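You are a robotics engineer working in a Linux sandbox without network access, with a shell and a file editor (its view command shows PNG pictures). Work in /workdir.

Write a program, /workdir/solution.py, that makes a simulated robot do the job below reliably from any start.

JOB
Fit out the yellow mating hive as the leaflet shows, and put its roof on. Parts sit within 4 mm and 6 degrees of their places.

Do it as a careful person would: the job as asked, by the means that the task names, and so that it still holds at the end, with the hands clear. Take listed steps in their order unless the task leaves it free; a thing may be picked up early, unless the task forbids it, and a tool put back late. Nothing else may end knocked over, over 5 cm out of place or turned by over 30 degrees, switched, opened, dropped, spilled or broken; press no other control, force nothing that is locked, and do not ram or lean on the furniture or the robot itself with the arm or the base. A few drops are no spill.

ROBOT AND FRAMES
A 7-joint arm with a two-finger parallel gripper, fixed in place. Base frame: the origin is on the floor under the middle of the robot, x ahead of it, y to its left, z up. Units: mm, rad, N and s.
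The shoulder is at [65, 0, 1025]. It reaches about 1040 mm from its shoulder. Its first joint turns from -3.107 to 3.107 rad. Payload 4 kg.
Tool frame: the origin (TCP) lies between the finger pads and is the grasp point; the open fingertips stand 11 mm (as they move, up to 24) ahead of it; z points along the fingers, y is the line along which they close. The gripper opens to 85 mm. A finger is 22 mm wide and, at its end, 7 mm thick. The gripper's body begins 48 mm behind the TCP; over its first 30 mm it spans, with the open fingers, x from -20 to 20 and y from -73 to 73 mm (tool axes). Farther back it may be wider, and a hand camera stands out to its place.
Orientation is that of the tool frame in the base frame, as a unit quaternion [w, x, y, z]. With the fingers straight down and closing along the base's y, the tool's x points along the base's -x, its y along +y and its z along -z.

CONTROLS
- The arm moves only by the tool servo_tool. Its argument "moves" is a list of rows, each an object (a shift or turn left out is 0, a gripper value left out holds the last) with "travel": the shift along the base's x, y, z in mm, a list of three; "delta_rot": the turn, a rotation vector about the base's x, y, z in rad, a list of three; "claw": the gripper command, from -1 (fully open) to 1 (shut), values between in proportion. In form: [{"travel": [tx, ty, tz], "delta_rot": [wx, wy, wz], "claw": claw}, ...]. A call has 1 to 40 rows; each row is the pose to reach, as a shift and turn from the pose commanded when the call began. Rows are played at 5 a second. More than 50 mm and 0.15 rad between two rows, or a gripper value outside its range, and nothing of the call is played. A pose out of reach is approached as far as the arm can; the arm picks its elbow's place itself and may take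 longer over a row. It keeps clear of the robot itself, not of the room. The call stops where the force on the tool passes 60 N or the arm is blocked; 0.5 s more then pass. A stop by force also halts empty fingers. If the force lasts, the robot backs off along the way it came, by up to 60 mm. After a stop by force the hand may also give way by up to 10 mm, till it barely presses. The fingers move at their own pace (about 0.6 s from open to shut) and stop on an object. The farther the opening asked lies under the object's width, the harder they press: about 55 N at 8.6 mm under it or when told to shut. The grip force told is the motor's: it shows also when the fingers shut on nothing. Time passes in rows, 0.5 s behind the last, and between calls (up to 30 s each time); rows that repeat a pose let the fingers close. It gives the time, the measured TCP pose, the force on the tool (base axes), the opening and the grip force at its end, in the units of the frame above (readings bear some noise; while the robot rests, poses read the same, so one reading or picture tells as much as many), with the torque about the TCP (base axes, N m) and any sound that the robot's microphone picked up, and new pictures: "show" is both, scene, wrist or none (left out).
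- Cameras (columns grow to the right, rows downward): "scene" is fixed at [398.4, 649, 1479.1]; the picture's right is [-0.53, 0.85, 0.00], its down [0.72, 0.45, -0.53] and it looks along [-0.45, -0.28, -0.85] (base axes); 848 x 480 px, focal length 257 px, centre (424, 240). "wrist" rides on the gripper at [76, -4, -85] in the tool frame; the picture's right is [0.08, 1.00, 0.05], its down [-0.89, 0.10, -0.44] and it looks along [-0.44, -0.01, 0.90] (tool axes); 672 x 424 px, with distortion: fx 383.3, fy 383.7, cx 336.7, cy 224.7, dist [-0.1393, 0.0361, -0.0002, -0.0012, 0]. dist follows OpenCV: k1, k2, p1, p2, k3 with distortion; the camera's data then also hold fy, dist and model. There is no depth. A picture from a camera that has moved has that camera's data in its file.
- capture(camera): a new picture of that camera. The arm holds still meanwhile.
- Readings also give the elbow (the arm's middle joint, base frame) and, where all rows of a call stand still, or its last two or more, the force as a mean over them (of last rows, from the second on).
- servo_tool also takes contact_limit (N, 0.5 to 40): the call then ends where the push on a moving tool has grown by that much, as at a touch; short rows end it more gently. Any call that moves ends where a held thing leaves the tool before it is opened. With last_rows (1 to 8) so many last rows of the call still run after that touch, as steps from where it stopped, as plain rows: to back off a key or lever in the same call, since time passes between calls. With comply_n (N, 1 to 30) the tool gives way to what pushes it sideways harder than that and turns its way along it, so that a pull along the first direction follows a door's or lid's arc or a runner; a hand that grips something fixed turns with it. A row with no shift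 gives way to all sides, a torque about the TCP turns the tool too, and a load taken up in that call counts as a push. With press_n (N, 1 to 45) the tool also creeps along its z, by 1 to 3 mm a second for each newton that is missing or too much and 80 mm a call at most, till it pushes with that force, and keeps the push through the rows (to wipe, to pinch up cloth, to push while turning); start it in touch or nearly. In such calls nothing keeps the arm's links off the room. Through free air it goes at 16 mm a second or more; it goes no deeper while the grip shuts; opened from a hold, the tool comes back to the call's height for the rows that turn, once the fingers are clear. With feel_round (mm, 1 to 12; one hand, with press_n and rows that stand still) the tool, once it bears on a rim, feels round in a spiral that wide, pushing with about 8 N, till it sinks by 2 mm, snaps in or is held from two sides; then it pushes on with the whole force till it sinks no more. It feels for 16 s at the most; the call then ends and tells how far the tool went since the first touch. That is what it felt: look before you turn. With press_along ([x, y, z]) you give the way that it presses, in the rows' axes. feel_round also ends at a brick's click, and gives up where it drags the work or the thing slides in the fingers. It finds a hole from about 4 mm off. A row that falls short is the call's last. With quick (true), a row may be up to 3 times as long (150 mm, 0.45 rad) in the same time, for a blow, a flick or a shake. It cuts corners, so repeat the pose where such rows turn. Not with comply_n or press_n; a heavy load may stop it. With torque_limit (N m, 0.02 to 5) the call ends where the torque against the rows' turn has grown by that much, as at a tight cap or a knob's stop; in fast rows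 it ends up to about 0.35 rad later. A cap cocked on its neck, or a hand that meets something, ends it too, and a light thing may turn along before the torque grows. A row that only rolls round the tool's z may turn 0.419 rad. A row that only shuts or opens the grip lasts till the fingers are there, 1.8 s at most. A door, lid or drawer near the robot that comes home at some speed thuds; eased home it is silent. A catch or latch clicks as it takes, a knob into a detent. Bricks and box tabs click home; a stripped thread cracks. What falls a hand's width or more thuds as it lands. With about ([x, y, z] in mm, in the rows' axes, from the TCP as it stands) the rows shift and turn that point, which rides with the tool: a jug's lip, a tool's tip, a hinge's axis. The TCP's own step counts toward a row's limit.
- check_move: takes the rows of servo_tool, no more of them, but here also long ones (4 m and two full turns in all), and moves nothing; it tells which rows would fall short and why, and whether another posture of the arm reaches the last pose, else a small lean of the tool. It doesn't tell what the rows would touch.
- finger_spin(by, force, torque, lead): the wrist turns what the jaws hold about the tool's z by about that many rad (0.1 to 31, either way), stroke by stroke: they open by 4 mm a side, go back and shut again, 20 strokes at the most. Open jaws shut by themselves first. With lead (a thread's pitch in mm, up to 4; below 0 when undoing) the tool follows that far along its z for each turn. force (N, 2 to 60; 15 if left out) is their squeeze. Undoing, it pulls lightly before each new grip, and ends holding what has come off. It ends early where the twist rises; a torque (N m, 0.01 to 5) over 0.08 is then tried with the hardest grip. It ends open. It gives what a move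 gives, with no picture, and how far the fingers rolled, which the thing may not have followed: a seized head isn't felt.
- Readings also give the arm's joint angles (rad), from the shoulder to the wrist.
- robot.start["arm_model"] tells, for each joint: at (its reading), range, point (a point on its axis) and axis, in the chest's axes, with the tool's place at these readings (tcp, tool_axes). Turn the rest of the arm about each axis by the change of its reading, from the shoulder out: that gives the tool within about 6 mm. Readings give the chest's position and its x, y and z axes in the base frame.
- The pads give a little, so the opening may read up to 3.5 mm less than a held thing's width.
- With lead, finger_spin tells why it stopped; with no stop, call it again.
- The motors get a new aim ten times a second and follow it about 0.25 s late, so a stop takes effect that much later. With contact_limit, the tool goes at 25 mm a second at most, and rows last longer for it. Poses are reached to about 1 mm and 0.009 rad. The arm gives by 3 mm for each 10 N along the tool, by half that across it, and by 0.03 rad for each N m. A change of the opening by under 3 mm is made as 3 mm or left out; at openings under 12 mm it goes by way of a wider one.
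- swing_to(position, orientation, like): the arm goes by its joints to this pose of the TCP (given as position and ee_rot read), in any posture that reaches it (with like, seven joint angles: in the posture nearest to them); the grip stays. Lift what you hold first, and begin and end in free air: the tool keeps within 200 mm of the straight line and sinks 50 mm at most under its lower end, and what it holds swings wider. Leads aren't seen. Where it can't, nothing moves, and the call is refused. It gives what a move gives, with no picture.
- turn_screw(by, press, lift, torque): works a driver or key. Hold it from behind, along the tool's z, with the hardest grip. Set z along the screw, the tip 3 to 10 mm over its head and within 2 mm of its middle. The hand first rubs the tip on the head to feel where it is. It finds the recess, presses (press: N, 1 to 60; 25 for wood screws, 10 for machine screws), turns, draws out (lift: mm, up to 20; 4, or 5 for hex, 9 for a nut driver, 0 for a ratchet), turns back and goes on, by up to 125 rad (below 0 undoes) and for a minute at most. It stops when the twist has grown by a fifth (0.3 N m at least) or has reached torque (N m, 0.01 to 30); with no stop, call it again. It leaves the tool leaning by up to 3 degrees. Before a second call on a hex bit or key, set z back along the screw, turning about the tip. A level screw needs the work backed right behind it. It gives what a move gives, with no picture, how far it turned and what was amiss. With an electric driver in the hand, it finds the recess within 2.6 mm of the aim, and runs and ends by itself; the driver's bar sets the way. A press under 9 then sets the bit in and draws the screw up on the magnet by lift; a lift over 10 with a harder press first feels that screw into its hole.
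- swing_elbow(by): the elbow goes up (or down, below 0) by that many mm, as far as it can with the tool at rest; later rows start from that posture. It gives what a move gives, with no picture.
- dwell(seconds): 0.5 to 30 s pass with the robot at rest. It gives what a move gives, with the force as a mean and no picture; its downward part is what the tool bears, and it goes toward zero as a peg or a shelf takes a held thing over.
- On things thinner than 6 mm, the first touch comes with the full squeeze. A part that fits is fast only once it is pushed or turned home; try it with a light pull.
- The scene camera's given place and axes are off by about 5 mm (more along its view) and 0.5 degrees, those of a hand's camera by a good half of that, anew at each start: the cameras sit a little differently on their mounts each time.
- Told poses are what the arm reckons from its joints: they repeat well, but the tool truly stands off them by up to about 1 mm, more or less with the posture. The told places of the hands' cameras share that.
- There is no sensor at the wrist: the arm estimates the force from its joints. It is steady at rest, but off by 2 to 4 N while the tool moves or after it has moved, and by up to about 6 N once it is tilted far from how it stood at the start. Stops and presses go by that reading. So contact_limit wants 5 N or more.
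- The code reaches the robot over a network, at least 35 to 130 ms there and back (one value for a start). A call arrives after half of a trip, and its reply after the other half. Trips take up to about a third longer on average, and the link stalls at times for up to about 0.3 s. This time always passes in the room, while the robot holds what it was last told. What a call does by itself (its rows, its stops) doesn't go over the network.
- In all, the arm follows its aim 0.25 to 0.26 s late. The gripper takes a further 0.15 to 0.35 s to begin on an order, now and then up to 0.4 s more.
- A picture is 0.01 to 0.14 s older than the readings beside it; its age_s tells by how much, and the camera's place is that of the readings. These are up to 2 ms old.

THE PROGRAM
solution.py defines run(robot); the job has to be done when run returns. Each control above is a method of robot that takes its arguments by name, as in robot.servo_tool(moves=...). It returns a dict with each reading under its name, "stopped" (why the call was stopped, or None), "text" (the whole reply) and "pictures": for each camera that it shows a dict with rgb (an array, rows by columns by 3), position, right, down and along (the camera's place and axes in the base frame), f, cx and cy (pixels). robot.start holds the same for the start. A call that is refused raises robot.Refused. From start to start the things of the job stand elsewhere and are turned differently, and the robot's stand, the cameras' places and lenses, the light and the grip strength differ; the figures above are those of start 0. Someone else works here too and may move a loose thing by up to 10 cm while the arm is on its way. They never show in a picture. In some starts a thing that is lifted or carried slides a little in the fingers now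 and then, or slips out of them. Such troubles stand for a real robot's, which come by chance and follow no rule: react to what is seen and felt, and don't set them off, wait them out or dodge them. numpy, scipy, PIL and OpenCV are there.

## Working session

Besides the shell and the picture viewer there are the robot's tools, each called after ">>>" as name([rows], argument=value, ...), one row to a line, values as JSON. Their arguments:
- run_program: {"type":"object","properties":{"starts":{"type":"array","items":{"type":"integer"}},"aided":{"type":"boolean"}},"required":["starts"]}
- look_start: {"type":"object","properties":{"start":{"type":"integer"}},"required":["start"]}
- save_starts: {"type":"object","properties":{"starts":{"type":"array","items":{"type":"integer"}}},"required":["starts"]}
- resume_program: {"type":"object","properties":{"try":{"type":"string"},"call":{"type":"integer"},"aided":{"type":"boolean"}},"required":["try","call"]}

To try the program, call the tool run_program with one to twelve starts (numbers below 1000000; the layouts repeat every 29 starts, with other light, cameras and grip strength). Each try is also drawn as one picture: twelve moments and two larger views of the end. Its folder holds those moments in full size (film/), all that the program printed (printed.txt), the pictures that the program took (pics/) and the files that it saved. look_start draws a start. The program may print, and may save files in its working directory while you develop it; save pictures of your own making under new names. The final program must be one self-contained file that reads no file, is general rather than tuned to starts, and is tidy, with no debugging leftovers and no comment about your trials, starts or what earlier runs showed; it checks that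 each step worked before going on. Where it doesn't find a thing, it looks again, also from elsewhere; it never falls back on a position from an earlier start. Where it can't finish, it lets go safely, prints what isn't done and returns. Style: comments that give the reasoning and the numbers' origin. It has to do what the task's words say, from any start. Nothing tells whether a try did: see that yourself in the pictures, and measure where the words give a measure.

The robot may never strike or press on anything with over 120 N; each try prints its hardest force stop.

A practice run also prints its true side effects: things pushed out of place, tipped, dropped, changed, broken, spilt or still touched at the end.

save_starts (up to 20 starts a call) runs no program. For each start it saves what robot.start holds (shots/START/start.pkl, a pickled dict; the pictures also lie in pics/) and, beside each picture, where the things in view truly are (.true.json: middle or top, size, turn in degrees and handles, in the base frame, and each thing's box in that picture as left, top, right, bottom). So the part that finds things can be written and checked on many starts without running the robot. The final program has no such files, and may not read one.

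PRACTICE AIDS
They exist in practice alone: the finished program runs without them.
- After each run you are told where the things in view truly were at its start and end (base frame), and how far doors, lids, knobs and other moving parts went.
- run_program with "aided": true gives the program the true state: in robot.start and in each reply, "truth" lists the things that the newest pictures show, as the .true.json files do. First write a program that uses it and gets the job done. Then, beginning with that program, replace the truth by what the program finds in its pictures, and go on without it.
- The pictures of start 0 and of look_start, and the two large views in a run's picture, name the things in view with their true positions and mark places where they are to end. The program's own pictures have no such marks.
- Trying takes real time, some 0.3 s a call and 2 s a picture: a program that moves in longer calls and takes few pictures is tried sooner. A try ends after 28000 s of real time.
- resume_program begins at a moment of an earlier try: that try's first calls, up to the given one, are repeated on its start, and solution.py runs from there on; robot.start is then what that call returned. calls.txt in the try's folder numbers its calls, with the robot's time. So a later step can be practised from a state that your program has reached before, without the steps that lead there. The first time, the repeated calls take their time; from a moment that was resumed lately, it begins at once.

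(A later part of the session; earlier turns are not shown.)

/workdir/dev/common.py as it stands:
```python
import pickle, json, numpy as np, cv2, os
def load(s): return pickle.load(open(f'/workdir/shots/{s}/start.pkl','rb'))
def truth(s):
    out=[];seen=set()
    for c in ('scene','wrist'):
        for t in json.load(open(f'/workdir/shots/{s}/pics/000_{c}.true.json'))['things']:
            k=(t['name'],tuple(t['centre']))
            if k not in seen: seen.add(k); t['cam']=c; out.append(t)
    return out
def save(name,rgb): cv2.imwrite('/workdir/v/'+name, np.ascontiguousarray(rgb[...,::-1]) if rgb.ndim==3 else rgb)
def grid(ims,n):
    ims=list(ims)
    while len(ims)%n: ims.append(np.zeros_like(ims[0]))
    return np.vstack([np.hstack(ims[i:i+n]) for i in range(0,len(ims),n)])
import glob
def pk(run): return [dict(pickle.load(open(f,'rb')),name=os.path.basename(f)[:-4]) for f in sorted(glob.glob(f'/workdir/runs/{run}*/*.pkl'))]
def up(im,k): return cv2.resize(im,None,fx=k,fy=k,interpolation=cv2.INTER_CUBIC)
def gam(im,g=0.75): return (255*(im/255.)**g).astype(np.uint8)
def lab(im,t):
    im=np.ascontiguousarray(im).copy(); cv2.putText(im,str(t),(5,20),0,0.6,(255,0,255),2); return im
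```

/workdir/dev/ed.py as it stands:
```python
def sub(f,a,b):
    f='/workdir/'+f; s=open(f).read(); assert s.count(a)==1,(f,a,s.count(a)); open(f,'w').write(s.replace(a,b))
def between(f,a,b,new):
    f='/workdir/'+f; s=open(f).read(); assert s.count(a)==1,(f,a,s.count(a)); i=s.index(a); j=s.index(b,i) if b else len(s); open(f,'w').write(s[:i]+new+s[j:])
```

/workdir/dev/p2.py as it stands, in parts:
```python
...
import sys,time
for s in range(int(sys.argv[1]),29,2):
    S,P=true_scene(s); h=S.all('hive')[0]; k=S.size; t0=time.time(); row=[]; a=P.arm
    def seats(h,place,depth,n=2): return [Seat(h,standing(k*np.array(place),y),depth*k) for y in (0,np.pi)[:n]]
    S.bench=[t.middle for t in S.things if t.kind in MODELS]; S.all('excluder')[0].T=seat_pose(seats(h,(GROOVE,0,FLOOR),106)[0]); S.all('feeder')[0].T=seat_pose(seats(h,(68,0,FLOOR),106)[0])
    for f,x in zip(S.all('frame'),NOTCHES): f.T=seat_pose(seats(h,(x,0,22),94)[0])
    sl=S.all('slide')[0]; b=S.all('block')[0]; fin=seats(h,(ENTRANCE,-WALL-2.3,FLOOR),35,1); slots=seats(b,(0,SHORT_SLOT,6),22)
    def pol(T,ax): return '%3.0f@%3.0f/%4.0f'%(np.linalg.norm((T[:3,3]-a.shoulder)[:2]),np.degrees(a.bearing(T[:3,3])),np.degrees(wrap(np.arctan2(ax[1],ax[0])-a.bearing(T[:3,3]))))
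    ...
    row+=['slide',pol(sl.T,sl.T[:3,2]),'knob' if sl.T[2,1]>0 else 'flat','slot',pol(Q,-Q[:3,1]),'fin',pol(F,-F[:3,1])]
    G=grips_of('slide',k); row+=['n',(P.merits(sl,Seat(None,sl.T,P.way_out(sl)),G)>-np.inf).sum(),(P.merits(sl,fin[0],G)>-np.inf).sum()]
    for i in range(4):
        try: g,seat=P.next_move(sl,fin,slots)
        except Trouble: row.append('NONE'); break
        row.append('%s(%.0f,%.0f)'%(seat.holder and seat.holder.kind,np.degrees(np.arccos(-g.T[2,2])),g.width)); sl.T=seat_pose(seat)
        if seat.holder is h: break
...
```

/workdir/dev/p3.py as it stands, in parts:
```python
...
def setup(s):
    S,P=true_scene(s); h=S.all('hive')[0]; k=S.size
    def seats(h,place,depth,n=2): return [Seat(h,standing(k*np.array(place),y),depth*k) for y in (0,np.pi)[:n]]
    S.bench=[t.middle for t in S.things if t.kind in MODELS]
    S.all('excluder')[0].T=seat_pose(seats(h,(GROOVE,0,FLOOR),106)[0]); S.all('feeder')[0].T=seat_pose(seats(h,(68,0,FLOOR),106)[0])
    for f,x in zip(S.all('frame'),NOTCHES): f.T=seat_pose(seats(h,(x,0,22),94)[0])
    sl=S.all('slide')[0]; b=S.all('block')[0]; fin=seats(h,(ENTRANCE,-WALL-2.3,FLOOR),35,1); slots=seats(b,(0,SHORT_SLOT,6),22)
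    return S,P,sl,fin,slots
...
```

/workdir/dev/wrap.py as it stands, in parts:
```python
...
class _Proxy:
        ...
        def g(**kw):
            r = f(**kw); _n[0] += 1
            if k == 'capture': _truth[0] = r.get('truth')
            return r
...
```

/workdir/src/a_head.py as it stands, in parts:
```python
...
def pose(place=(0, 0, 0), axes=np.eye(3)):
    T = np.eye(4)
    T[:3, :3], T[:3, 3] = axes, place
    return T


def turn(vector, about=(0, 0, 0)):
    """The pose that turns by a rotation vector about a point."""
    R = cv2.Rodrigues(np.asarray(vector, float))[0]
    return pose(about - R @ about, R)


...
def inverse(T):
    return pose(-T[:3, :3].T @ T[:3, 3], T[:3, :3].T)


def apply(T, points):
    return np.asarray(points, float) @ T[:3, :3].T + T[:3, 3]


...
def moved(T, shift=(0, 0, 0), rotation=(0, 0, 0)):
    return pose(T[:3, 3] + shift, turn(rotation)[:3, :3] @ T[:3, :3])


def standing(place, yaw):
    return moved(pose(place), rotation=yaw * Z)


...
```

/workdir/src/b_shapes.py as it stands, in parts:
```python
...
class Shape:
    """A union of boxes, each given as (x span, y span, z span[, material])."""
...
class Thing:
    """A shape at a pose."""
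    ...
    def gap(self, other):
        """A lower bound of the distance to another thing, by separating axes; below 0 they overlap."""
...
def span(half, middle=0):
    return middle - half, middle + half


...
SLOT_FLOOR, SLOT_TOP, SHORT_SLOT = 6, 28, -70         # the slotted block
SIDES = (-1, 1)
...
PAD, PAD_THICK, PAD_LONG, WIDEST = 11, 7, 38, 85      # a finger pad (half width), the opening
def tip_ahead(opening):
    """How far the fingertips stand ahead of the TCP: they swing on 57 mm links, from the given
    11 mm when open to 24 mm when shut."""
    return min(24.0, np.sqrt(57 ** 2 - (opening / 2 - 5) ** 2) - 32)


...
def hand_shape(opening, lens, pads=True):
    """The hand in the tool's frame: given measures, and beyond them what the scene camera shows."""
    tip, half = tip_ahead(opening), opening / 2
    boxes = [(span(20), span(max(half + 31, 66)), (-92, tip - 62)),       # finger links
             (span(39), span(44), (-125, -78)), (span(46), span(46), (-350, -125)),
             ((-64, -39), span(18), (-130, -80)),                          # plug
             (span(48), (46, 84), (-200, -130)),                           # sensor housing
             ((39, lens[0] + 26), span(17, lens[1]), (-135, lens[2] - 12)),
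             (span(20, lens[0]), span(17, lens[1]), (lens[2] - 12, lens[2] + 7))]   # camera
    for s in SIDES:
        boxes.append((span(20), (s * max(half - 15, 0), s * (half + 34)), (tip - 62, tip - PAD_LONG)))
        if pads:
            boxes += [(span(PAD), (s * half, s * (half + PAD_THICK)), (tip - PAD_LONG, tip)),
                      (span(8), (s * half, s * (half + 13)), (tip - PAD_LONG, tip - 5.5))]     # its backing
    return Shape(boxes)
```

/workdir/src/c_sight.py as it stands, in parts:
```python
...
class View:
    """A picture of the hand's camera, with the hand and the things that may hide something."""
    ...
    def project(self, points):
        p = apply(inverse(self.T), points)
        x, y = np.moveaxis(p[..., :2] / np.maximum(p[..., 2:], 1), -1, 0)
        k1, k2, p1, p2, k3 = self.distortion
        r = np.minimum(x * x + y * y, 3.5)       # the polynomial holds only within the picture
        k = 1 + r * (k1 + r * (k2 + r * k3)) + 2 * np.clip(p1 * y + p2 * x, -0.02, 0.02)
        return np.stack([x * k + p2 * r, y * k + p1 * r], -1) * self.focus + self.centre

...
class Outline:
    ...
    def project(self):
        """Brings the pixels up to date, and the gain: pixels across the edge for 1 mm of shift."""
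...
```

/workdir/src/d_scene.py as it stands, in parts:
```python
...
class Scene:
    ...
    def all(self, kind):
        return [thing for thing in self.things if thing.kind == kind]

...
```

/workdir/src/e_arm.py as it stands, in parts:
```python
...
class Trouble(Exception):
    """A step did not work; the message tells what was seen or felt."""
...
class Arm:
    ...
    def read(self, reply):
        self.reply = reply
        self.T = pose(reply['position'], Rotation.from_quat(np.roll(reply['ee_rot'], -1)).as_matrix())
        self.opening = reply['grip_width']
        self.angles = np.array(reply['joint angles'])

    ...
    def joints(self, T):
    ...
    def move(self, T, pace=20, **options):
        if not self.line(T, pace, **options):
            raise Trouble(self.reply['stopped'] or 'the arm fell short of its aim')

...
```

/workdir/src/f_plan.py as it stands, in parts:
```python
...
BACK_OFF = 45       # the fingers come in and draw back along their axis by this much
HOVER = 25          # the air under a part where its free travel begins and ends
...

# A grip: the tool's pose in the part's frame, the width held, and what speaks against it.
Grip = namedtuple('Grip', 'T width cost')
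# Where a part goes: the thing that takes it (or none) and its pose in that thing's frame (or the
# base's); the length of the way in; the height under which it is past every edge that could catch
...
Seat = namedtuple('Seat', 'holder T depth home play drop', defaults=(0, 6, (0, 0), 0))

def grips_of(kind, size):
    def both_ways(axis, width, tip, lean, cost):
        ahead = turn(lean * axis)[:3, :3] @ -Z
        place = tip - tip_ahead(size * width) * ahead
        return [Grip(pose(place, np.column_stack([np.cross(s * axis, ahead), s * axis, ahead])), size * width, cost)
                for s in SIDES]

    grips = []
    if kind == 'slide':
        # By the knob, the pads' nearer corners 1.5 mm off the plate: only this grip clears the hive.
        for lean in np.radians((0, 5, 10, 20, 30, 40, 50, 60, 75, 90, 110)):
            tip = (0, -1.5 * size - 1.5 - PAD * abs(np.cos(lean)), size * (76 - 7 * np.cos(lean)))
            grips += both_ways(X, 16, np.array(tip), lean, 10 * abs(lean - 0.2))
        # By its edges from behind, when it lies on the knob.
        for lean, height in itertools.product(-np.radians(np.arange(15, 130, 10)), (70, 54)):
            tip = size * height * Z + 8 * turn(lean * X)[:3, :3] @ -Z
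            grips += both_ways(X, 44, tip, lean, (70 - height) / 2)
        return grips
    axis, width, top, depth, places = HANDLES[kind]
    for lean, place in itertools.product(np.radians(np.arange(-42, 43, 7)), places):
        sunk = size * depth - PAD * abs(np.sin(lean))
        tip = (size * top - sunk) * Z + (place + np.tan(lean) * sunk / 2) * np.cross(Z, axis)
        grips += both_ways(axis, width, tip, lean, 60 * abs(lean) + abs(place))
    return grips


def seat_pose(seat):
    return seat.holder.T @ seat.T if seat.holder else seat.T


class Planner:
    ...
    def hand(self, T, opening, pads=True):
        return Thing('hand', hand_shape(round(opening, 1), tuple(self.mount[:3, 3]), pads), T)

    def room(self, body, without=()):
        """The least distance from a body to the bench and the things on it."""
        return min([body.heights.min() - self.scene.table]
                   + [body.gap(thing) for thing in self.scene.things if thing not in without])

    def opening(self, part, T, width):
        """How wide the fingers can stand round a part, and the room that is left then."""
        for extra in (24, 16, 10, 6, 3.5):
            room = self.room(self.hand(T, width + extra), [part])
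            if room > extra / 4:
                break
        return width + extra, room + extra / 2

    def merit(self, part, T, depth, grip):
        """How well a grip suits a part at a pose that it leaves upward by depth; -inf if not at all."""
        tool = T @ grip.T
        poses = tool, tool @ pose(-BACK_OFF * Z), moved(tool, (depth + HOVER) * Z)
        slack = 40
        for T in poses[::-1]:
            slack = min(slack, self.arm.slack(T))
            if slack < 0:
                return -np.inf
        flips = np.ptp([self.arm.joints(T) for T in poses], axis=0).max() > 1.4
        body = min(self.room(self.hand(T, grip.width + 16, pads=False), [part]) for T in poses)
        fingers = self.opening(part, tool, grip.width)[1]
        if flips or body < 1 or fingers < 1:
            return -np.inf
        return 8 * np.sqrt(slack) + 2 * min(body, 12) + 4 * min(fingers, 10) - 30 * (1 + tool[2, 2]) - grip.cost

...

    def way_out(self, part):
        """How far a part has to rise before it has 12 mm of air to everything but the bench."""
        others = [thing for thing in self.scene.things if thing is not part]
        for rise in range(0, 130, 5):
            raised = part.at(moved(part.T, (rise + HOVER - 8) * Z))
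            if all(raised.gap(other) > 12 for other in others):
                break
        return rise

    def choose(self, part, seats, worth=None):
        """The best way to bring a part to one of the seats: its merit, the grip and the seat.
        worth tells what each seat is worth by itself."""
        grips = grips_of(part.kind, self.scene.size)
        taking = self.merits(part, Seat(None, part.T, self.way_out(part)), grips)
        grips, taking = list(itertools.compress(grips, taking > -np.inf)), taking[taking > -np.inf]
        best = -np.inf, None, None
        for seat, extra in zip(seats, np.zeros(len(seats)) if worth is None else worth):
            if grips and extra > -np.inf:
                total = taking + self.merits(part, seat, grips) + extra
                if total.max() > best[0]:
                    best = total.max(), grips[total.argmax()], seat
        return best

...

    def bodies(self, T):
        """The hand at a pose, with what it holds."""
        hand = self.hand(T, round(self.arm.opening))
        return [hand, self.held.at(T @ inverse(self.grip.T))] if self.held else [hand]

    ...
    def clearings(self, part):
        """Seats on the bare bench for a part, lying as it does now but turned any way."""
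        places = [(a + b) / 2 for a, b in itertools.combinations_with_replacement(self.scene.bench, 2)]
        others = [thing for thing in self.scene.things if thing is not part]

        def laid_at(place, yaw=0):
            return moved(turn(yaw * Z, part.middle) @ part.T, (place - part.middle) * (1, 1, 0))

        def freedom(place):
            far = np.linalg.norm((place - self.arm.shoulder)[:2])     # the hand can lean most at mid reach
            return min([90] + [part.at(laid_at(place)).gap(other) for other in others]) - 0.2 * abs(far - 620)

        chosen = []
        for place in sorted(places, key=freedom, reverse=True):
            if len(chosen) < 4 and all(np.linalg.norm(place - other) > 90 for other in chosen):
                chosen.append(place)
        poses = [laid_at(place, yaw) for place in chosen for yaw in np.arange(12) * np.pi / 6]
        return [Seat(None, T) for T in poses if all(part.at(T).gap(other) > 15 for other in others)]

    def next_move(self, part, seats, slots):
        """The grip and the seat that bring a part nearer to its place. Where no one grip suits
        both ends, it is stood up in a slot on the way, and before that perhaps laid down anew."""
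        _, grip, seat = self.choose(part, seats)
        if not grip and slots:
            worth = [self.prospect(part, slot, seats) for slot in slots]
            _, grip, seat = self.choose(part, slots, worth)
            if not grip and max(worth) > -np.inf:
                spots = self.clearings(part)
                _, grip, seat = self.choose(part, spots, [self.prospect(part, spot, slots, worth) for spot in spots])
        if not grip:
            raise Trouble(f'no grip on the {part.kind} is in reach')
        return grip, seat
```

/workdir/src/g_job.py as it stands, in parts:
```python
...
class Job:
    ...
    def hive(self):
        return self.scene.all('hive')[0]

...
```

View /workdir/v/a.png

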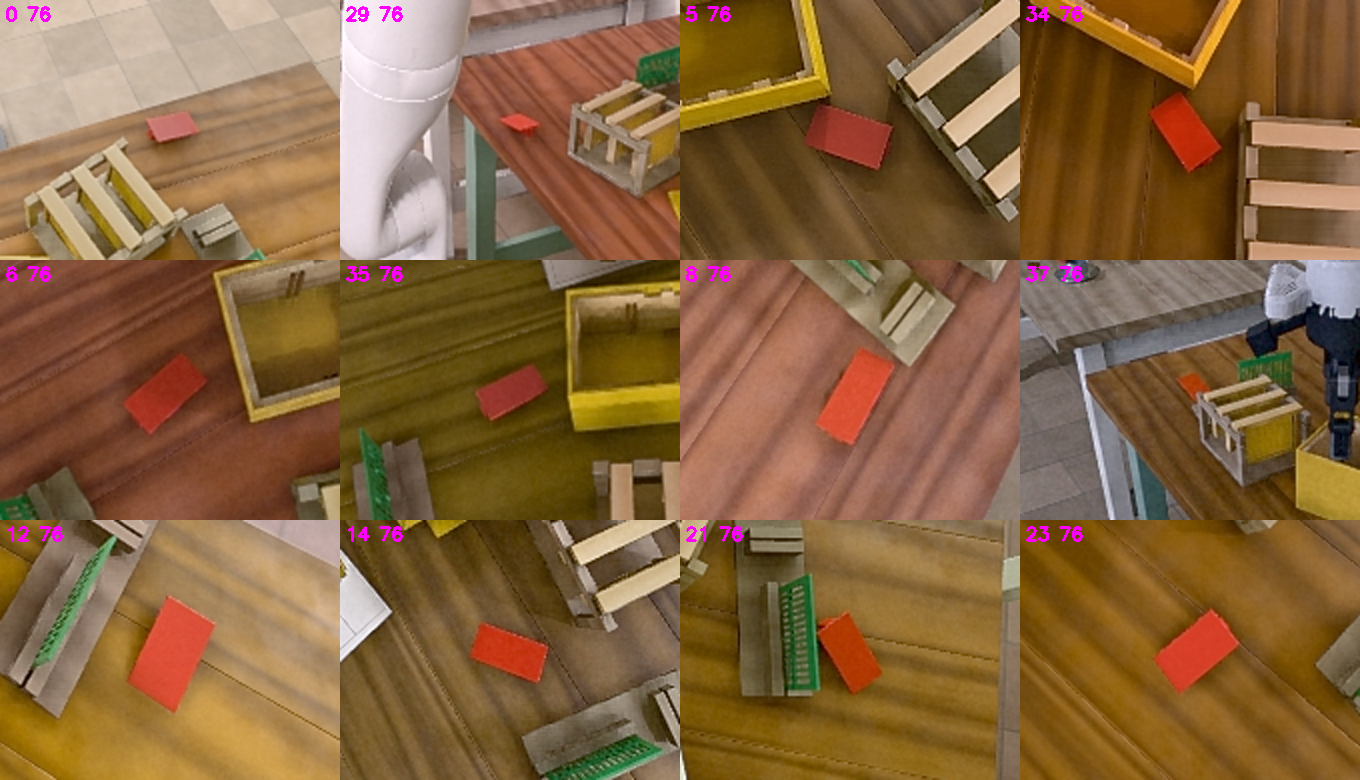

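```bash
cd /workdir/dev; cat > e1.py <<'E'
from ed import *
f='src/f_plan.py'
between(f,"# A grip: the tool's pose","# Where a part goes","""# A grip: the tool's pose in the part's frame, the width held, what speaks against it, and whether
# the pads lie flat on the part. One that is not firm only serves to lay the part down elsewhere.
Grip = namedtuple('Grip', 'T width cost firm')
""")
between(f,"def grips_of(","    axis, width, top, depth","""def grips_of(kind, size):
    def both_ways(axis, width, tip, lean, cost, roll=0):
        ahead = turn(lean * axis)[:3, :3] @ -Z
        place = tip - tip_ahead(size * width) * ahead
        return [Grip(turn(roll * Z) @ pose(place, np.column_stack([np.cross(s * axis, ahead), s * axis, ahead])),
                     size * width, cost, not roll) for s in SIDES]

    grips = []
    if kind == 'slide':
        # By the knob, with the pads 1.5 mm off the plate: only this grip clears the hive.
        for lean in np.radians((-22, -15, -10, -5, 0, 10, 20, 30, 40, 50, 60, 75, 90, 110, 130)):
            off = 1.5 * size + 1.5 + PAD * abs(np.cos(lean)) + 19 * max(-lean, 0)
            grips += both_ways(X, 16, size * (76 - 7 * np.cos(lean)) * Z - off * Y, lean,
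                               max(10 * (lean - 0.2), 60 * (0.2 - lean)))
        # By its edges from behind, when it lies on the knob.
        for lean, height, roll in itertools.product(-np.radians(np.arange(15, 130, 10)), (70, 54, 38),
                                                    (0, -0.2, 0.2, -0.4, 0.4)):
            tip = size * height * Z + (height / 10 + 1) * turn(lean * X)[:3, :3] @ -Z
            if not roll or height == 70:
                grips += both_ways(X, 44, tip, lean, (70 - height) / 2 + 100 * abs(roll), roll)
        return grips
""")
between(f,"    def merit(self","    def way_out","""    def merit(self, part, seat, grip):
        \"\"\"How well a grip suits a part in a seat and on its way out; -inf if not at all.\"\"\"
        tool = moved(seat_pose(seat) @ grip.T, seat.drop * Z)
        poses = moved(tool, (seat.depth - seat.drop + HOVER) * Z), tool @ pose(-BACK_OFF * Z), tool
        slack = 40 if grip.firm or not seat.holder else -1
        for T in poses:
            slack = min(slack, self.arm.slack(T))
            if slack < 0:
                return -np.inf
        body = min(self.room(self.hand(T, grip.width + 12, pads=False), [part]) for T in poses)
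        if body < 1 or np.ptp([self.arm.joints(T) for T in poses], axis=0).max() > 1.4:
            return -np.inf
        fingers = self.opening(part, tool, grip.width)[1]
        if fingers < 1:
            return -np.inf
        return 8 * np.sqrt(slack) + 3 * min(body, 12) + 4 * min(fingers, 10) - 30 * (1 + tool[2, 2]) - grip.cost

""")
between(f,"    def choose(self","    def bodies","""    def choose(self, part, stages, spare):
        \"\"\"The grip and the seat for a part's next move. The first of the stages lists the seats
        in which it is to end. Where no one grip suits both ends of the way, it goes by a seat of
        the next stage, and so on, and is taken anew there. Grips in spare have failed before.\"\"\"
        grips = grips_of(part.kind, self.scene.size)
        here = Seat(None, part.T, self.way_out(part))
        taking = np.array([self.merit(part, here, grip) - 25 * sum(np.allclose(grip.T, T) for T in spare)
                           for grip in grips])
        onward = None      # for each grip, the best merit of the rest of the way
        for seats in filter(None, stages):
            merits = np.array([[self.merit(part, seat, grip) for grip in grips] for seat in seats])
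            if onward is not None:
                merits += (merits + onward).max(1, keepdims=True)
            seat, grip = np.unravel_index((merits + taking).argmax(), merits.shape)
            if merits[seat, grip] + taking[grip] > -np.inf:
                return grips[grip], seats[seat]
            onward = merits.max(0)
        raise Trouble(f'no grip on the {part.kind} is in reach')

""")
between(f,"\n    def next_move",None,"")
sub(f,"len(chosen) < 4","len(chosen) < 5")
E
python e1.py; python - <<'E'
s=open('/workdir/dev/p2.py').read()
s=s.replace("def seats(h,place,depth,n=2): return [Seat(h,standing(k*np.array(place),y),depth*k) for y in (0,np.pi)[:n]]","def seats(h,place,depth,n=2,y0=0): return [Seat(h,standing(k*np.array(place),y+y0),depth*k,drop=8) for y in (0,np.pi)[:n]]")
s=s.replace("slots=seats(b,(0,SHORT_SLOT,6),22)","slots=seats(b,(0,SHORT_SLOT,6),22)+[q for y in (5,42,80) for q in seats(b,(0,y,6),22,2,np.pi/2)]")
s=s.replace("(P.merits(sl,Seat(None,sl.T,P.way_out(sl)),G)>-np.inf).sum(),(P.merits(sl,fin[0],G)>-np.inf).sum()","sum(P.merit(sl,Seat(None,sl.T,W),g)>-np.inf for g in G),sum(P.merit(sl,fin[0],g)>-np.inf for g in G)").replace("G=grips_of('slide',k);","G=grips_of('slide',k); W=P.way_out(sl);")
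s=s.replace("P.next_move(sl,fin,slots)","P.choose(sl,[fin,slots]+[P.clearings(sl)]*2,[])").replace("'%s(%.0f,%.0f)'%(seat.holder and seat.holder.kind,","'%s(%.0f+%.0f %s%.0f,%.0f)'%(seat.holder and seat.holder.kind,P.merit(sl,Seat(None,sl.T,P.way_out(sl)),g),P.merit(sl,seat,g),'' if g.firm else 'R',")
open('/workdir/dev/p2.py','w').write(s)
E
export OMP_NUM_THREADS=1; (python p2.py 0 > o1 & python p2.py 1 > o2; wait); sort -n o1 o2 | sed 's/slot.*fin/fin/'
```

```text
 0 slide 649@103/-140 knob fin 552@ 66/ 144 n 47 20 None(127+127 75,43) block(102+110 15,43) hive(73+80 10,16) 13s
 1 slide 465@ 73/  40 knob fin 578@ 26/   7 n 47 6 block(125+114 55,44) hive(125+125 10,16) 2s
 2 slide 557@ 97/  42 knob fin 374@ 49/ -99 n 43 23 block(126+82 65,43) hive(96+109 0,16) 2s
 3 slide 750@ 89/ 138 knob fin 478@ 44/ -96 n 48 25 block(125+97 55,43) hive(125+125 10,16) 3s
 4 slide 753@ 42/-144 knob fin 503@ 16/-117 n 42 22 block(111+113 35,41) hive(110+112 0,15) 2s
 5 slide 654@ 67/ 105 knob fin 596@ 52/-118 n 0 25 NONE 38s
 6 slide 768@ 72/  76 knob fin 704@ 57/ -29 n 2 8 None(82+106 R85,43) block(119+121 35,43) hive(66+76 10,16) 19s
 7 slide 663@ 84/ -73 knob fin 609@ 33/  39 n 60 12 block(97+109 65,42) hive(122+121 10,15) 2s
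 8 slide 751@ 81/  47 knob fin 675@ 44/  17 n 26 10 None(120+123 105,41) block(114+109 65,41) hive(79+102 5,15) 14s
 9 slide 801@ 73/ -55 knob fin 634@ 44/  96 n 10 22 None(93+116 125,41) block(124+109 65,41) hive(121+125 10,15) 10s
10 slide 617@ 86/ 173 knob fin 467@ 48/ 164 n 35 10 block(118+109 65,42) hive(84+110 0,15) 2s
11 slide 680@ 80/  -6 knob fin 380@ 40/ 172 n 25 6 None(121+126 85,41) block(119+118 45,41) hive(125+107 10,15) 9s
12 slide 745@ 79/ 135 knob fin 736@ 43/  -1 n 51 3 block(122+118 45,42) hive(104+54 10,15) 2s
13 slide 682@ 95/ -70 knob fin 389@ 47/-131 n 49 21 None(125+125 95,43) block(119+121 35,43) hive(125+119 10,16) 13s
14 slide 708@ 72/ 100 knob fin 583@ 62/  69 n 29 18 block(104+80 65,44) hive(79+95 5,16) 2s
15 slide 730@ 84/ 103 knob fin 507@ 50/ 176 n 32 7 block(96+118 45,41) hive(112+121 10,15) 2s
16 slide 520@ 60/ 163 knob fin 567@ 52/-179 n 28 8 block(94+114 45,41) hive(125+125 10,15) 2s
17 slide 667@116/-158 knob fin 458@ 54/ -63 n 32 22 block(111+124 25,41) hive(111+114 0,15) 2s
18 slide 721@ 88/ -33 flat fin 656@ 42/  20 n 4 10 None(105+108 110,15) block(104+115 40,15) hive(115+109 0,15) 4s
19 slide 622@ 25/  84 knob fin 442@ 17/ 165 n 49 9 block(127+104 75,42) hive(125+116 10,15) 2s
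20 slide 612@ 81/ -14 knob fin 584@ 47/  -5 n 22 6 block(79+48 65,43) hive(125+124 10,16) 2s
21 slide 887@ 84/ 176 knob fin 521@ 52/  96 n 9 22 block(74+82 45,43) hive(93+97 5,16) 2s
22 slide 494@ 64/ -19 knob fin 455@ 36/-122 n 33 22 block(124+110 55,42) hive(122+125 10,15) 3s
23 slide 802@ 69/ 140 knob fin 527@ 50/-161 n 29 16 block(125+107 55,41) hive(83+103 5,15) 2s
24 slide 448@ 68/ -66 knob fin 672@ 51/   8 n 23 5 None(113+115 105,41) block(119+121 35,41) hive(115+98 0,15) 14s
25 slide 598@ 61/  84 knob fin 413@ 41/-163 n 79 8 block(122+118 45,42) hive(119+111 10,15) 2s
26 slide 734@ 59/  25 knob fin 473@ 38/ -83 n 25 24 None(123+123 105,42) block(125+114 55,42) hive(89+100 5,15) 12s
27 slide 543@ 54/  98 knob fin 488@ 42/ 177 n 22 7 block(98+95 65,44) hive(125+120 10,16) 2s
28 slide 630@ 66/   3 knob fin 570@ 39/ 169 n 32 11 block(112+76 75,43) hive(100+125 10,16) 2s
```

```bash
cd /workdir/dev; cat > p4.py <<'E'
from p3 import *
for s in (5,34):
  S,P,sl,fin,slots=setup(s); G=grips_of('slide',S.size); R=[]
  print(S.size,P.mount[:3,3],[(t.kind,round(sl.gap(t))) for t in S.things if t.kind in('hive','stand')])
  for g in G:
    T=sl.T@g.T; h=P.hand(T,g.width+12,pads=False); R.append((P.room(h,[sl]),g,h))
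  for r,g,h in sorted(R,key=lambda x:-x[0])[:6]:
    B=[(i,t.kind[:2],Thing('',Shape([list(zip(a,b))]),h.T).gap(t)) for i,(a,b) in enumerate(zip(h.shape.lo,h.shape.hi)) for t in S.things if t.kind in('hive','stand')]
    print('%.1f'%r,'lean %.0f'%np.degrees(np.arccos(-g.T[2,2])),g.cost,g.firm,'slack %.0f'%P.arm.slack(h.T),*['%d%s%.0f'%b for b in B if b[2]<3])
E
python p4.py; cat hand.py | head -30; grep -A12 MEASURED ../runs/016_start5/log.txt
```

```text
0.9866071428571429 [ 79.56  -1.26 -82.24] [('hive', 4), ('stand', 25)]
11.1 lean 85 40.0 False slack -45
11.1 lean 85 40.0 False slack -45
6.9 lean 75 40.0 False slack -32
6.9 lean 75 40.0 False slack -32
6.3 lean 95 40.0 False slack -57
6.3 lean 95 40.0 False slack -57
0.9866071428571429 [ 78.95   5.1  -80.25] [('hive', 7), ('stand', 19)]
8.7 lean 95 40.0 False slack -57
8.7 lean 95 40.0 False slack -57
7.3 lean 85 40.0 False slack -42
7.3 lean 85 40.0 False slack -42
2.3 lean 75 40.0 False slack -25 0st2 8st2
1.2 lean 75 40.0 False slack -25 0st2 6st1 7st2
from common import *
from vis0 import *
def wire(im,v,T,b,k,o,col):
    C=np.array(list(itertools.product(*b[:3])),float); px=((v.project(apply(T,C))-o)*k).astype(int)
    for i,j in itertools.combinations(range(8),2):
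        if bin(i^j).count('1')==1: cv2.line(im,tuple(px[i].tolist()),tuple(px[j].tolist()),col,1,cv2.LINE_AA)
ims=[]
for s in (2,12,16,28,10,18):
    d=load(s); v=View(d['pictures']['scene']); w=View(d['pictures']['wrist']); q=d['ee_rot']; T=pose(d['position'],Rotation.from_quat(q[1:]+q[:1]).as_matrix())
    c=v.project(apply(T,[0,0,-85])).astype(int); o=c-130
    im=np.pad(v.rgb,((200,200),(200,200),(0,0)))[o[1]+200:o[1]+460,o[0]+200:o[0]+460]; im=up(gam(im,.55),2)
    for b in [((-20,20),(-73,73),(-78,-25)),((-11,11),(42,50),(-26,11)),((-11,11),(-42,-50),(-26,11)),((-40,40),(-45,45),(-150,-78))]: wire(im,v,T,b,2,o,(0,255,0))
    wire(im,v,T,((-45,45),(40,72),(-175,-140)),2,o,(255,255,0))
    cam=((-21,21),(-21,21),(-25,0))
    wire(im,v,w.T,cam,2,o,(255,0,0)); wire(im,v,T@turn(np.pi*Z)@inverse(T)@w.T,cam,2,o,(0,0,255))
    ims.append(lab(im,s))
save('a.png',grid(ims,3))
MEASURED table 736.1 size 0.9901 (221.8) mount [-0.8 2.6 -2.1 | -0.2 0.2 0.0] 
   roof [ 745.4  244.3  762.1] 139 ERR -1.6,-1.7,-1.9/0.3 tilt 0 
   crown board [ 495.4  201.5  745.4] 139 ERR -0.6,-0.5,-1.6/-0.1 tilt 0 
   hive [ 437.6  538.1  793.5] 24 ERR -0.4,-0.9,-1.5/0.1 tilt 0 
   frame [ 141.7  548.   800.6] 139 ERR 0.7,-1.0,-2.4/0.0 tilt 0 
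   frame [ 183.   512.   800.7] 139 ERR 1.0,-1.0,-2.3/0.3 tilt 0 
   frame [ 101.   583.7  800.7] 139 ERR 1.0,-1.3,-2.3/-0.0 tilt 0 
   stand [ 139.9  548.5  787.6] 139 ERR -1.1,-0.5,-1.4/-0.0 tilt 0 
   feeder [ 723.8   15.5  781.5] 110 ERR -0.2,0.5,-1.5/-1.0 tilt 0 
   excluder [  60.2  718.4  789.9] 134 ERR 2.2,-3.6,-1.1/2.3 tilt 1 
   block [  25.1  694.9  749.9] -48  
   slide [ 276.2  604.8  739.9] -98 ERR 0.2,-2.2,-1.1/-0.4 tilt 76 
   leaflet [ 634.8  704.4  881.1] -40 ERR -0.2,-2.6,3.1/2.0 tilt 0
```

```bash
cd /workdir/dev; sed -i 's/for r,g,h in sorted(R,key=lambda x:-x\[0\])\[:6\]/for r,g,h in sorted([x for x in R if P.arm.slack(x[2].T)>0],key=lambda x:-x[0])[:10]/' p4.py; cat >> p4.py <<'E'
im=np.full((700,700,3),255,np.uint8); c=sl.middle
def draw(t,col):
    for lo,hi in zip(t.shape.lo,t.shape.hi):
        C=apply(t.T,list(itertools.product(*zip(lo,hi)))); cv2.polylines(im,[cv2.convexHull(np.int32((C-c)[:,:2]*(2,-2)+350))],True,col,1)
for t in S.things:
    if t.kind in ('hive','stand','slide','block'): draw(t,(0,0,0))
g=[g for g in G if g.firm and g.width>30 and g.cost==0][12]; draw(P.hand(sl.T@g.T,56),(255,0,0)); save('a.png',im)
E
python p4.py
```

```text
0.9866071428571429 [ 79.56  -1.26 -82.24] [('hive', 4), ('stand', 25)]
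1.0 lean 85 20.0 False slack 13 0st1 7st3
-0.3 lean 85 20.0 False slack 13 0st1 5hi-0 6hi1 8st3
-0.8 lean 95 20.0 False slack 0 0hi2 1hi-1
-5.3 lean 75 20.0 False slack 25 0st-5 7st-1
-5.3 lean 75 20.0 False slack 25 0st-5 8st-1
-7.7 lean 75 16.0 True slack 80 0st3 1hi-8 3hi-5
-8.1 lean 75 8.0 True slack 83 0st-8 3hi1 6st2 7st-4
-8.1 lean 75 8.0 True slack 83 0st-8 6hi-8 8st-4
-8.8 lean 65 16.0 True slack 82 0st-9 1st-0 6hi1 8st-1
-10.1 lean 85 0.0 True slack 75 0st-10 1hi1 3hi-0 7st-5
0.9866071428571429 [ 78.95   5.1  -80.25] [('hive', 7), ('stand', 19)]
-2.6 lean 85 20.0 False slack 15 0st-3 7st-2
-2.6 lean 85 20.0 False slack 15 0st-3 5hi3 8st-2
-7.7 lean 75 16.0 True slack 83 1hi-8 3hi-2 6st1
-9.6 lean 75 20.0 False slack 31 0st-10 6st1 7st-2
-9.6 lean 75 20.0 False slack 31 0st-10 8st-2
-11.0 lean 75 8.0 True slack 85 0st-11 6st0 7st-7
-11.0 lean 75 8.0 True slack 85 0st-11 6hi-10 8st-7
-11.7 lean 65 16.0 True slack 78 0st-12 1st-0 3st-1 6hi-1 8st-4
-11.8 lean 85 8.0 True slack 70 0st-1 1hi-12 3hi-3 7st-3
-12.1 lean 75 16.0 True slack 83 1hi-8 6hi-12
```

View /workdir/v/a.png

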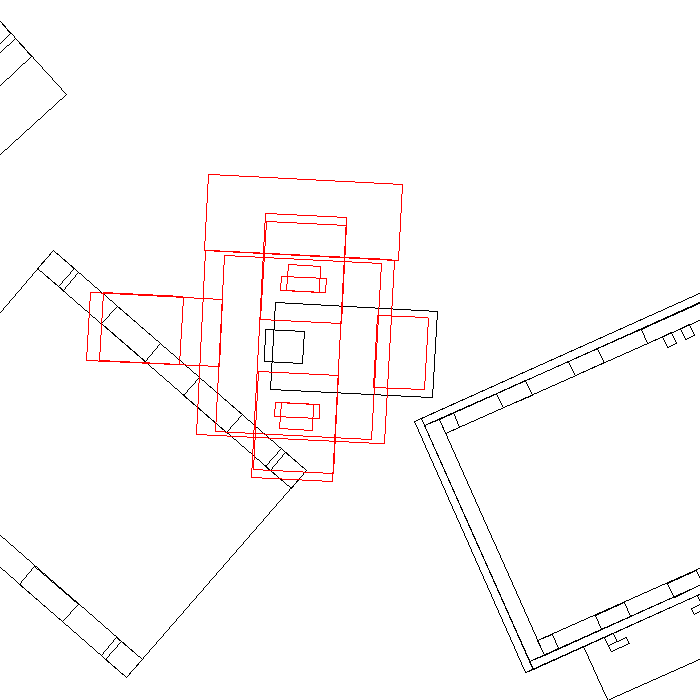

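```bash
cd /workdir/dev; cat > e1.py <<'E'
from ed import *
f='src/f_plan.py'
between(f,"    def both_ways(","    grips = []","""    def both_ways(axis, width, tip, lean, cost, skew=(0, 0, 0)):
        ahead = turn(lean * axis)[:3, :3] @ -Z
        place = tip - tip_ahead(size * width) * ahead
        return [Grip(turn(skew, tip) @ pose(place, np.column_stack([np.cross(s * axis, ahead), s * axis, ahead])),
                     size * width, cost + 100 * np.linalg.norm(skew), not any(skew)) for s in SIDES]

""")
between(f,"        # By its edges from behind","        return grips\n    axis","""        # By its edges from behind, when it lies on the knob; in a far or tight spot also askew.
        for lean, height in itertools.product(-np.radians(np.arange(15, 130, 10)), (70, 54, 38)):
            tip = size * height * Z + (height / 10 + 1) * turn(lean * X)[:3, :3] @ -Z
            grips += both_ways(X, 44, tip, lean, (70 - height) / 2)
            if height > 50 and lean < -1:
                for s, skew in itertools.product(SIDES, (0.2 * Z, 0.4 * Z, 0.25 * Y)):
                    grips += both_ways(X, 44, tip, lean, (70 - height) / 2, s * skew)
""")
E
python e1.py; sed -i 's/range(int(sys.argv\[1\]),29,2)/eval(sys.argv[1])/' p2.py;  export OMP_NUM_THREADS=1; (python p2.py 5,6 > o1 & python p2.py 34,35 > o2; wait); sort -n o1 o2 | sed 's/slot.*fin/fin/'
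```

```text
 5 slide 654@ 67/ 105 knob fin 596@ 52/-118 n 0 25 NONE 56s
 6 slide 768@ 72/  76 knob fin 704@ 57/ -29 n 2 8 None(81+106 R85,43) block(119+121 35,43) hive(66+76 10,16) 26s
34 slide 655@ 67/ 110 knob fin 596@ 52/-118 n 0 25 NONE 54s
35 slide 769@ 72/  76 knob fin 703@ 57/ -29 n 2 8 None(78+106 R85,43) block(119+121 35,43) hive(66+76 10,16) 26s
```

```bash
cd /workdir/dev; sed -i "s/\[:10\]/[:4]/; s/,g.cost,g.firm,/,g.cost,g.firm,why(P,sl,sl.T,P.way_out(sl),g),/" p4.py; python p4.py
```

```text
0.9866071428571429 [ 79.56  -1.26 -82.24] [('hive', 4), ('stand', 25)]
4.0 lean 75 28.0 False far slack 21
4.0 lean 75 28.0 False far slack 21
2.3 lean 85 20.0 False far slack 12 0st2
1.0 lean 85 20.0 False far slack 12 0st2 5hi1 6hi2
0.9866071428571429 [ 78.95   5.1  -80.25] [('hive', 7), ('stand', 19)]
4.7 lean 85 28.0 False far slack 9
0.8 lean 75 28.0 False Bsta slack 26 0st1 8st1
-0.3 lean 75 28.0 False Bsta slack 26 0st1 6st-0 7st1
-1.4 lean 85 20.0 False far slack 14 0st-1 7st0
```

```bash
cd /workdir/dev; sed -i "s/if P.arm.slack(x\[2\].T)>0\]/if P.arm.slack(x[2].T)>50]/; s/\[:4\]/[:6]/" p4.py; python p4.py; sed -i 's/from vis0 import \*/from lib import */' hand.py; cat > hand.py <<'E'
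from lib import *
def wire(im,v,T,b,k,o,col):
    C=np.array(list(itertools.product(*b[:3])),float); px=((v.project(apply(T,C))-o)*k).astype(int)
    cv2.polylines(im,[cv2.convexHull(np.int32(px))],True,col,1,cv2.LINE_AA)
ims=[]
for s in (2,12,16,28,10,18):
    d=load(s); v=View(d['pictures']['scene'],[],[]); w=View(d['pictures']['wrist'],[],[]); q=d['ee_rot']; T=pose(d['position'],Rotation.from_quat(q[1:]+q[:1]).as_matrix())
    c=v.project(apply(T,[0,0,-65])).astype(int); o=c-80
    im=np.pad(d['pictures']['scene']['rgb'],((200,200),(200,200),(0,0)))[o[1]+200:o[1]+360,o[0]+200:o[0]+360]; im=up(gam(im,.5),3)
    h=hand_shape(85,tuple(apply(inverse(T),w.T[:3,3])))
    for i in (0,1,3,6): wire(im,v,T,list(zip(h.lo[i],h.hi[i])),3,o,(0,255,0))
    ims.append(lab(im,s))
save('a.png',grid(ims,3))
E
python hand.py
```

```text
0.9866071428571429 [ 79.56  -1.26 -82.24] [('hive', 4), ('stand', 25)]
-4.9 lean 75 33.0 False Bhiv slack 74 0st2 1hi-5 1st3 6st1 7st3
-4.9 lean 75 33.0 False Bhiv slack 74 0st2 1hi-5 1st3 6hi-2 8st3
-6.2 lean 85 25.0 False Bhiv slack 70 0st-2 1hi-6 7st-4
-6.2 lean 85 25.0 False Bhiv slack 81 0st-2 1hi-6 5hi-1 6hi1 8st-4
-6.3 lean 75 33.0 False Bsta slack 62 0st-6 3hi-2 7st1
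-7.7 lean 75 16.0 True Bhiv slack 80 0st3 1hi-8 3hi-5
0.9866071428571429 [ 78.95   5.1  -80.25] [('hive', 7), ('stand', 19)]
-3.3 lean 75 33.0 False Bhiv slack 73 0st2 1hi-3 1st3 6st-1 7st2
-3.3 lean 75 33.0 False Bhiv slack 73 0st2 1hi-3 1st3 6hi-0 8st2
-6.0 lean 85 25.0 False Bsta slack 62 0st-2 1hi-4 7st-6
-6.0 lean 85 25.0 False Bsta slack 82 0st-2 1hi-4 5hi2 8st-6
-7.7 lean 75 16.0 True Bhiv slack 83 1hi-8 3hi-2 6st1
-8.6 lean 95 25.0 False Bhiv slack 51 0hi-5 1hi-9 7st0
```

View /workdir/v/a.png

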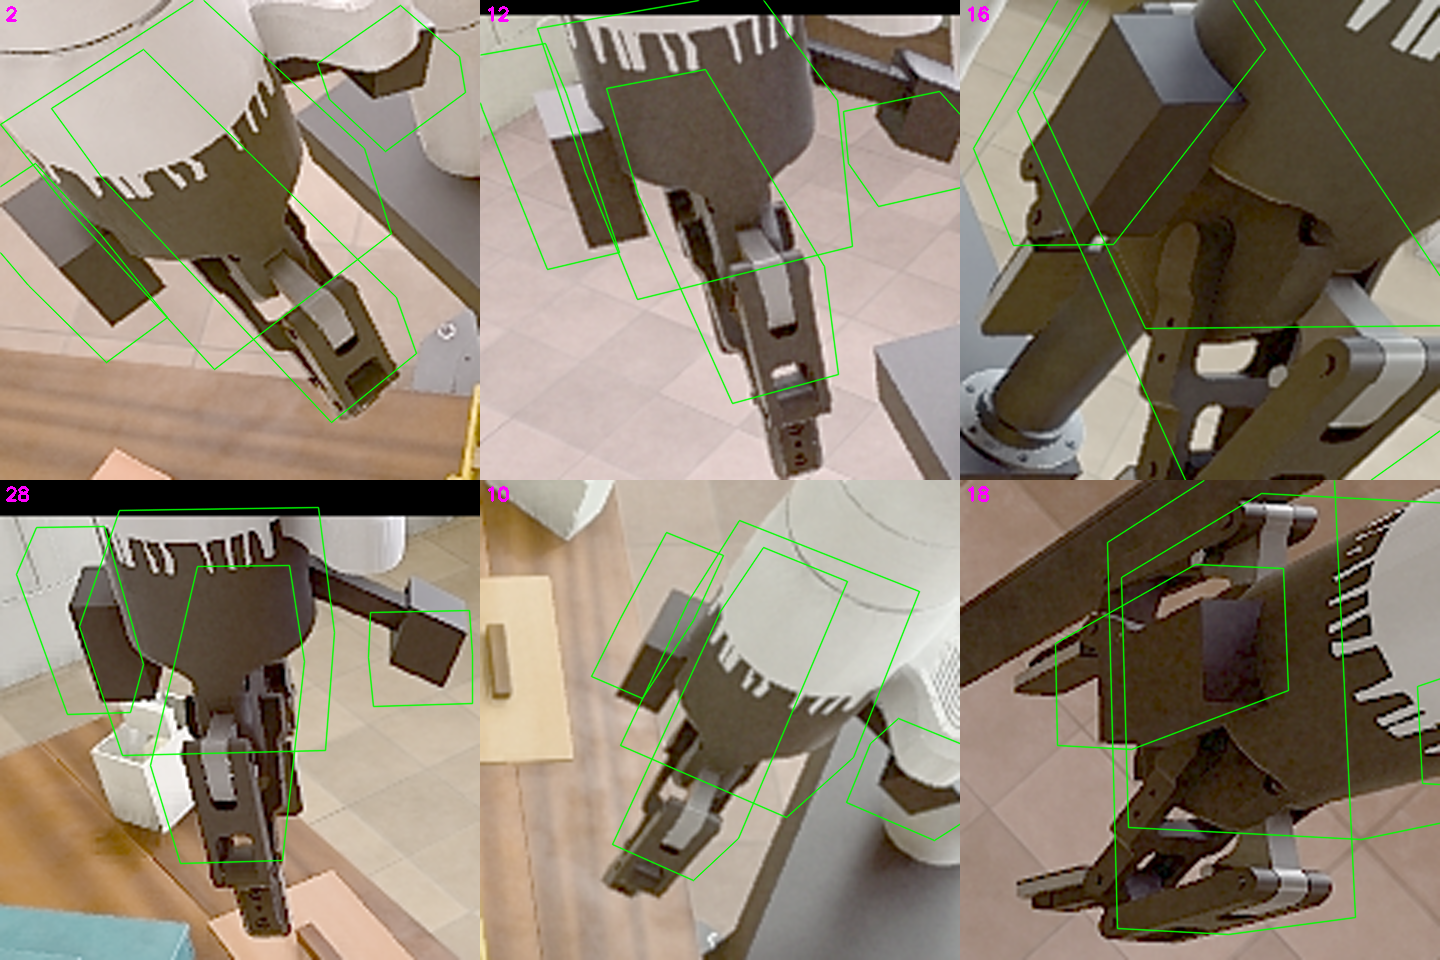

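```bash
cd /workdir/dev; cat > e1.py <<'E'
from ed import *
f='src/b_shapes.py'
between(f,"    boxes = [(span(20), span(max(half + 31","        if pads:","""    boxes = [(span(14.5), span(max(half + 31, 66)), (-92, tip - 62)),     # outer finger links
             (span(20), span(max(half + 8, 30)), (-92, tip - 62)),         # inner ones
             (span(27), span(38), (-90, -78)),                             # the round, tapering body
             (span(39), span(26), (-125, -90)), (span(31), span(41), (-125, -90)),
             (span(46), span(46), (-350, -125)),
             ((-62, -39), span(18), (-130, -80)),                          # plug
             (span(48), (46, 84), (-200, -130)),                           # sensor housing
             ((39, lens[0] + 26), span(17, lens[1]), (-135, lens[2] - 12)),
             (span(20, lens[0]), span(17, lens[1]), (lens[2] - 12, lens[2] + 6))]   # camera
    for s in SIDES:
        boxes += [(span(wide), (s * max(half - 15, 0), s * (half + out)), (tip - 62, tip - PAD_LONG))
                  for wide, out in ((20, 21), (14.5, 34))]
""")
E
python e1.py;  export OMP_NUM_THREADS=1; (python p2.py 5,6 > o1 & python p2.py 34,12 > o2; wait); sort -n o1 o2 | sed 's/slot.*fin/fin/'; python p4.py
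```

```text
 5 slide 654@ 67/ 105 knob fin 596@ 52/-118 n 2 25 None(42+94 R75,43) block(119+121 35,43) hive(115+107 0,16) 32s
 6 slide 768@ 72/  76 knob fin 704@ 57/ -29 n 2 8 None(85+106 R85,43) block(119+121 35,43) hive(66+76 10,16) 28s
12 slide 745@ 79/ 135 knob fin 736@ 43/  -1 n 61 3 block(119+121 35,42) hive(104+54 10,15) 2s
34 slide 655@ 67/ 110 knob fin 596@ 52/-118 n 1 25 None(36+98 R75,43) block(119+121 35,43) hive(115+107 0,16) 32s
0.9866071428571429 [ 79.56  -1.26 -82.24] [('hive', 4), ('stand', 25)]
1.7 lean 75 33.0 False OK slack 74 9st2
-0.1 lean 85 25.0 False Bsta slack 70 4hi0 11st-0
-1.1 lean 85 25.0 False Bhiv slack 81 4hi0 8hi-1 9hi1 13st-0
-2.0 lean 75 33.0 False Bhiv slack 74 9hi-2
-4.5 lean 75 33.0 False Bsta slack 62 0st-5 6hi-2 11st1
-5.1 lean 75 8.0 True Bsta slack 83 0st-5 6hi2 11st-1
0.9866071428571429 [ 78.95   5.1  -80.25] [('hive', 7), ('stand', 19)]
0.2 lean 75 33.0 False Bsta slack 73 9st0
-0.0 lean 75 33.0 False Bhiv slack 73 9hi-0
-0.6 lean 85 25.0 False Bsta slack 62 4hi2 10st1 11st-1
-0.6 lean 85 25.0 False Bsta slack 82 4hi2 8hi2 12st1 13st-1
-0.7 lean 75 16.0 True Bhiv slack 83 2hi2 6hi-1 9st1
-2.1 lean 85 8.0 True Bhiv slack 70 2hi-1 3hi1 4hi-0 6hi-2 11st0
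```

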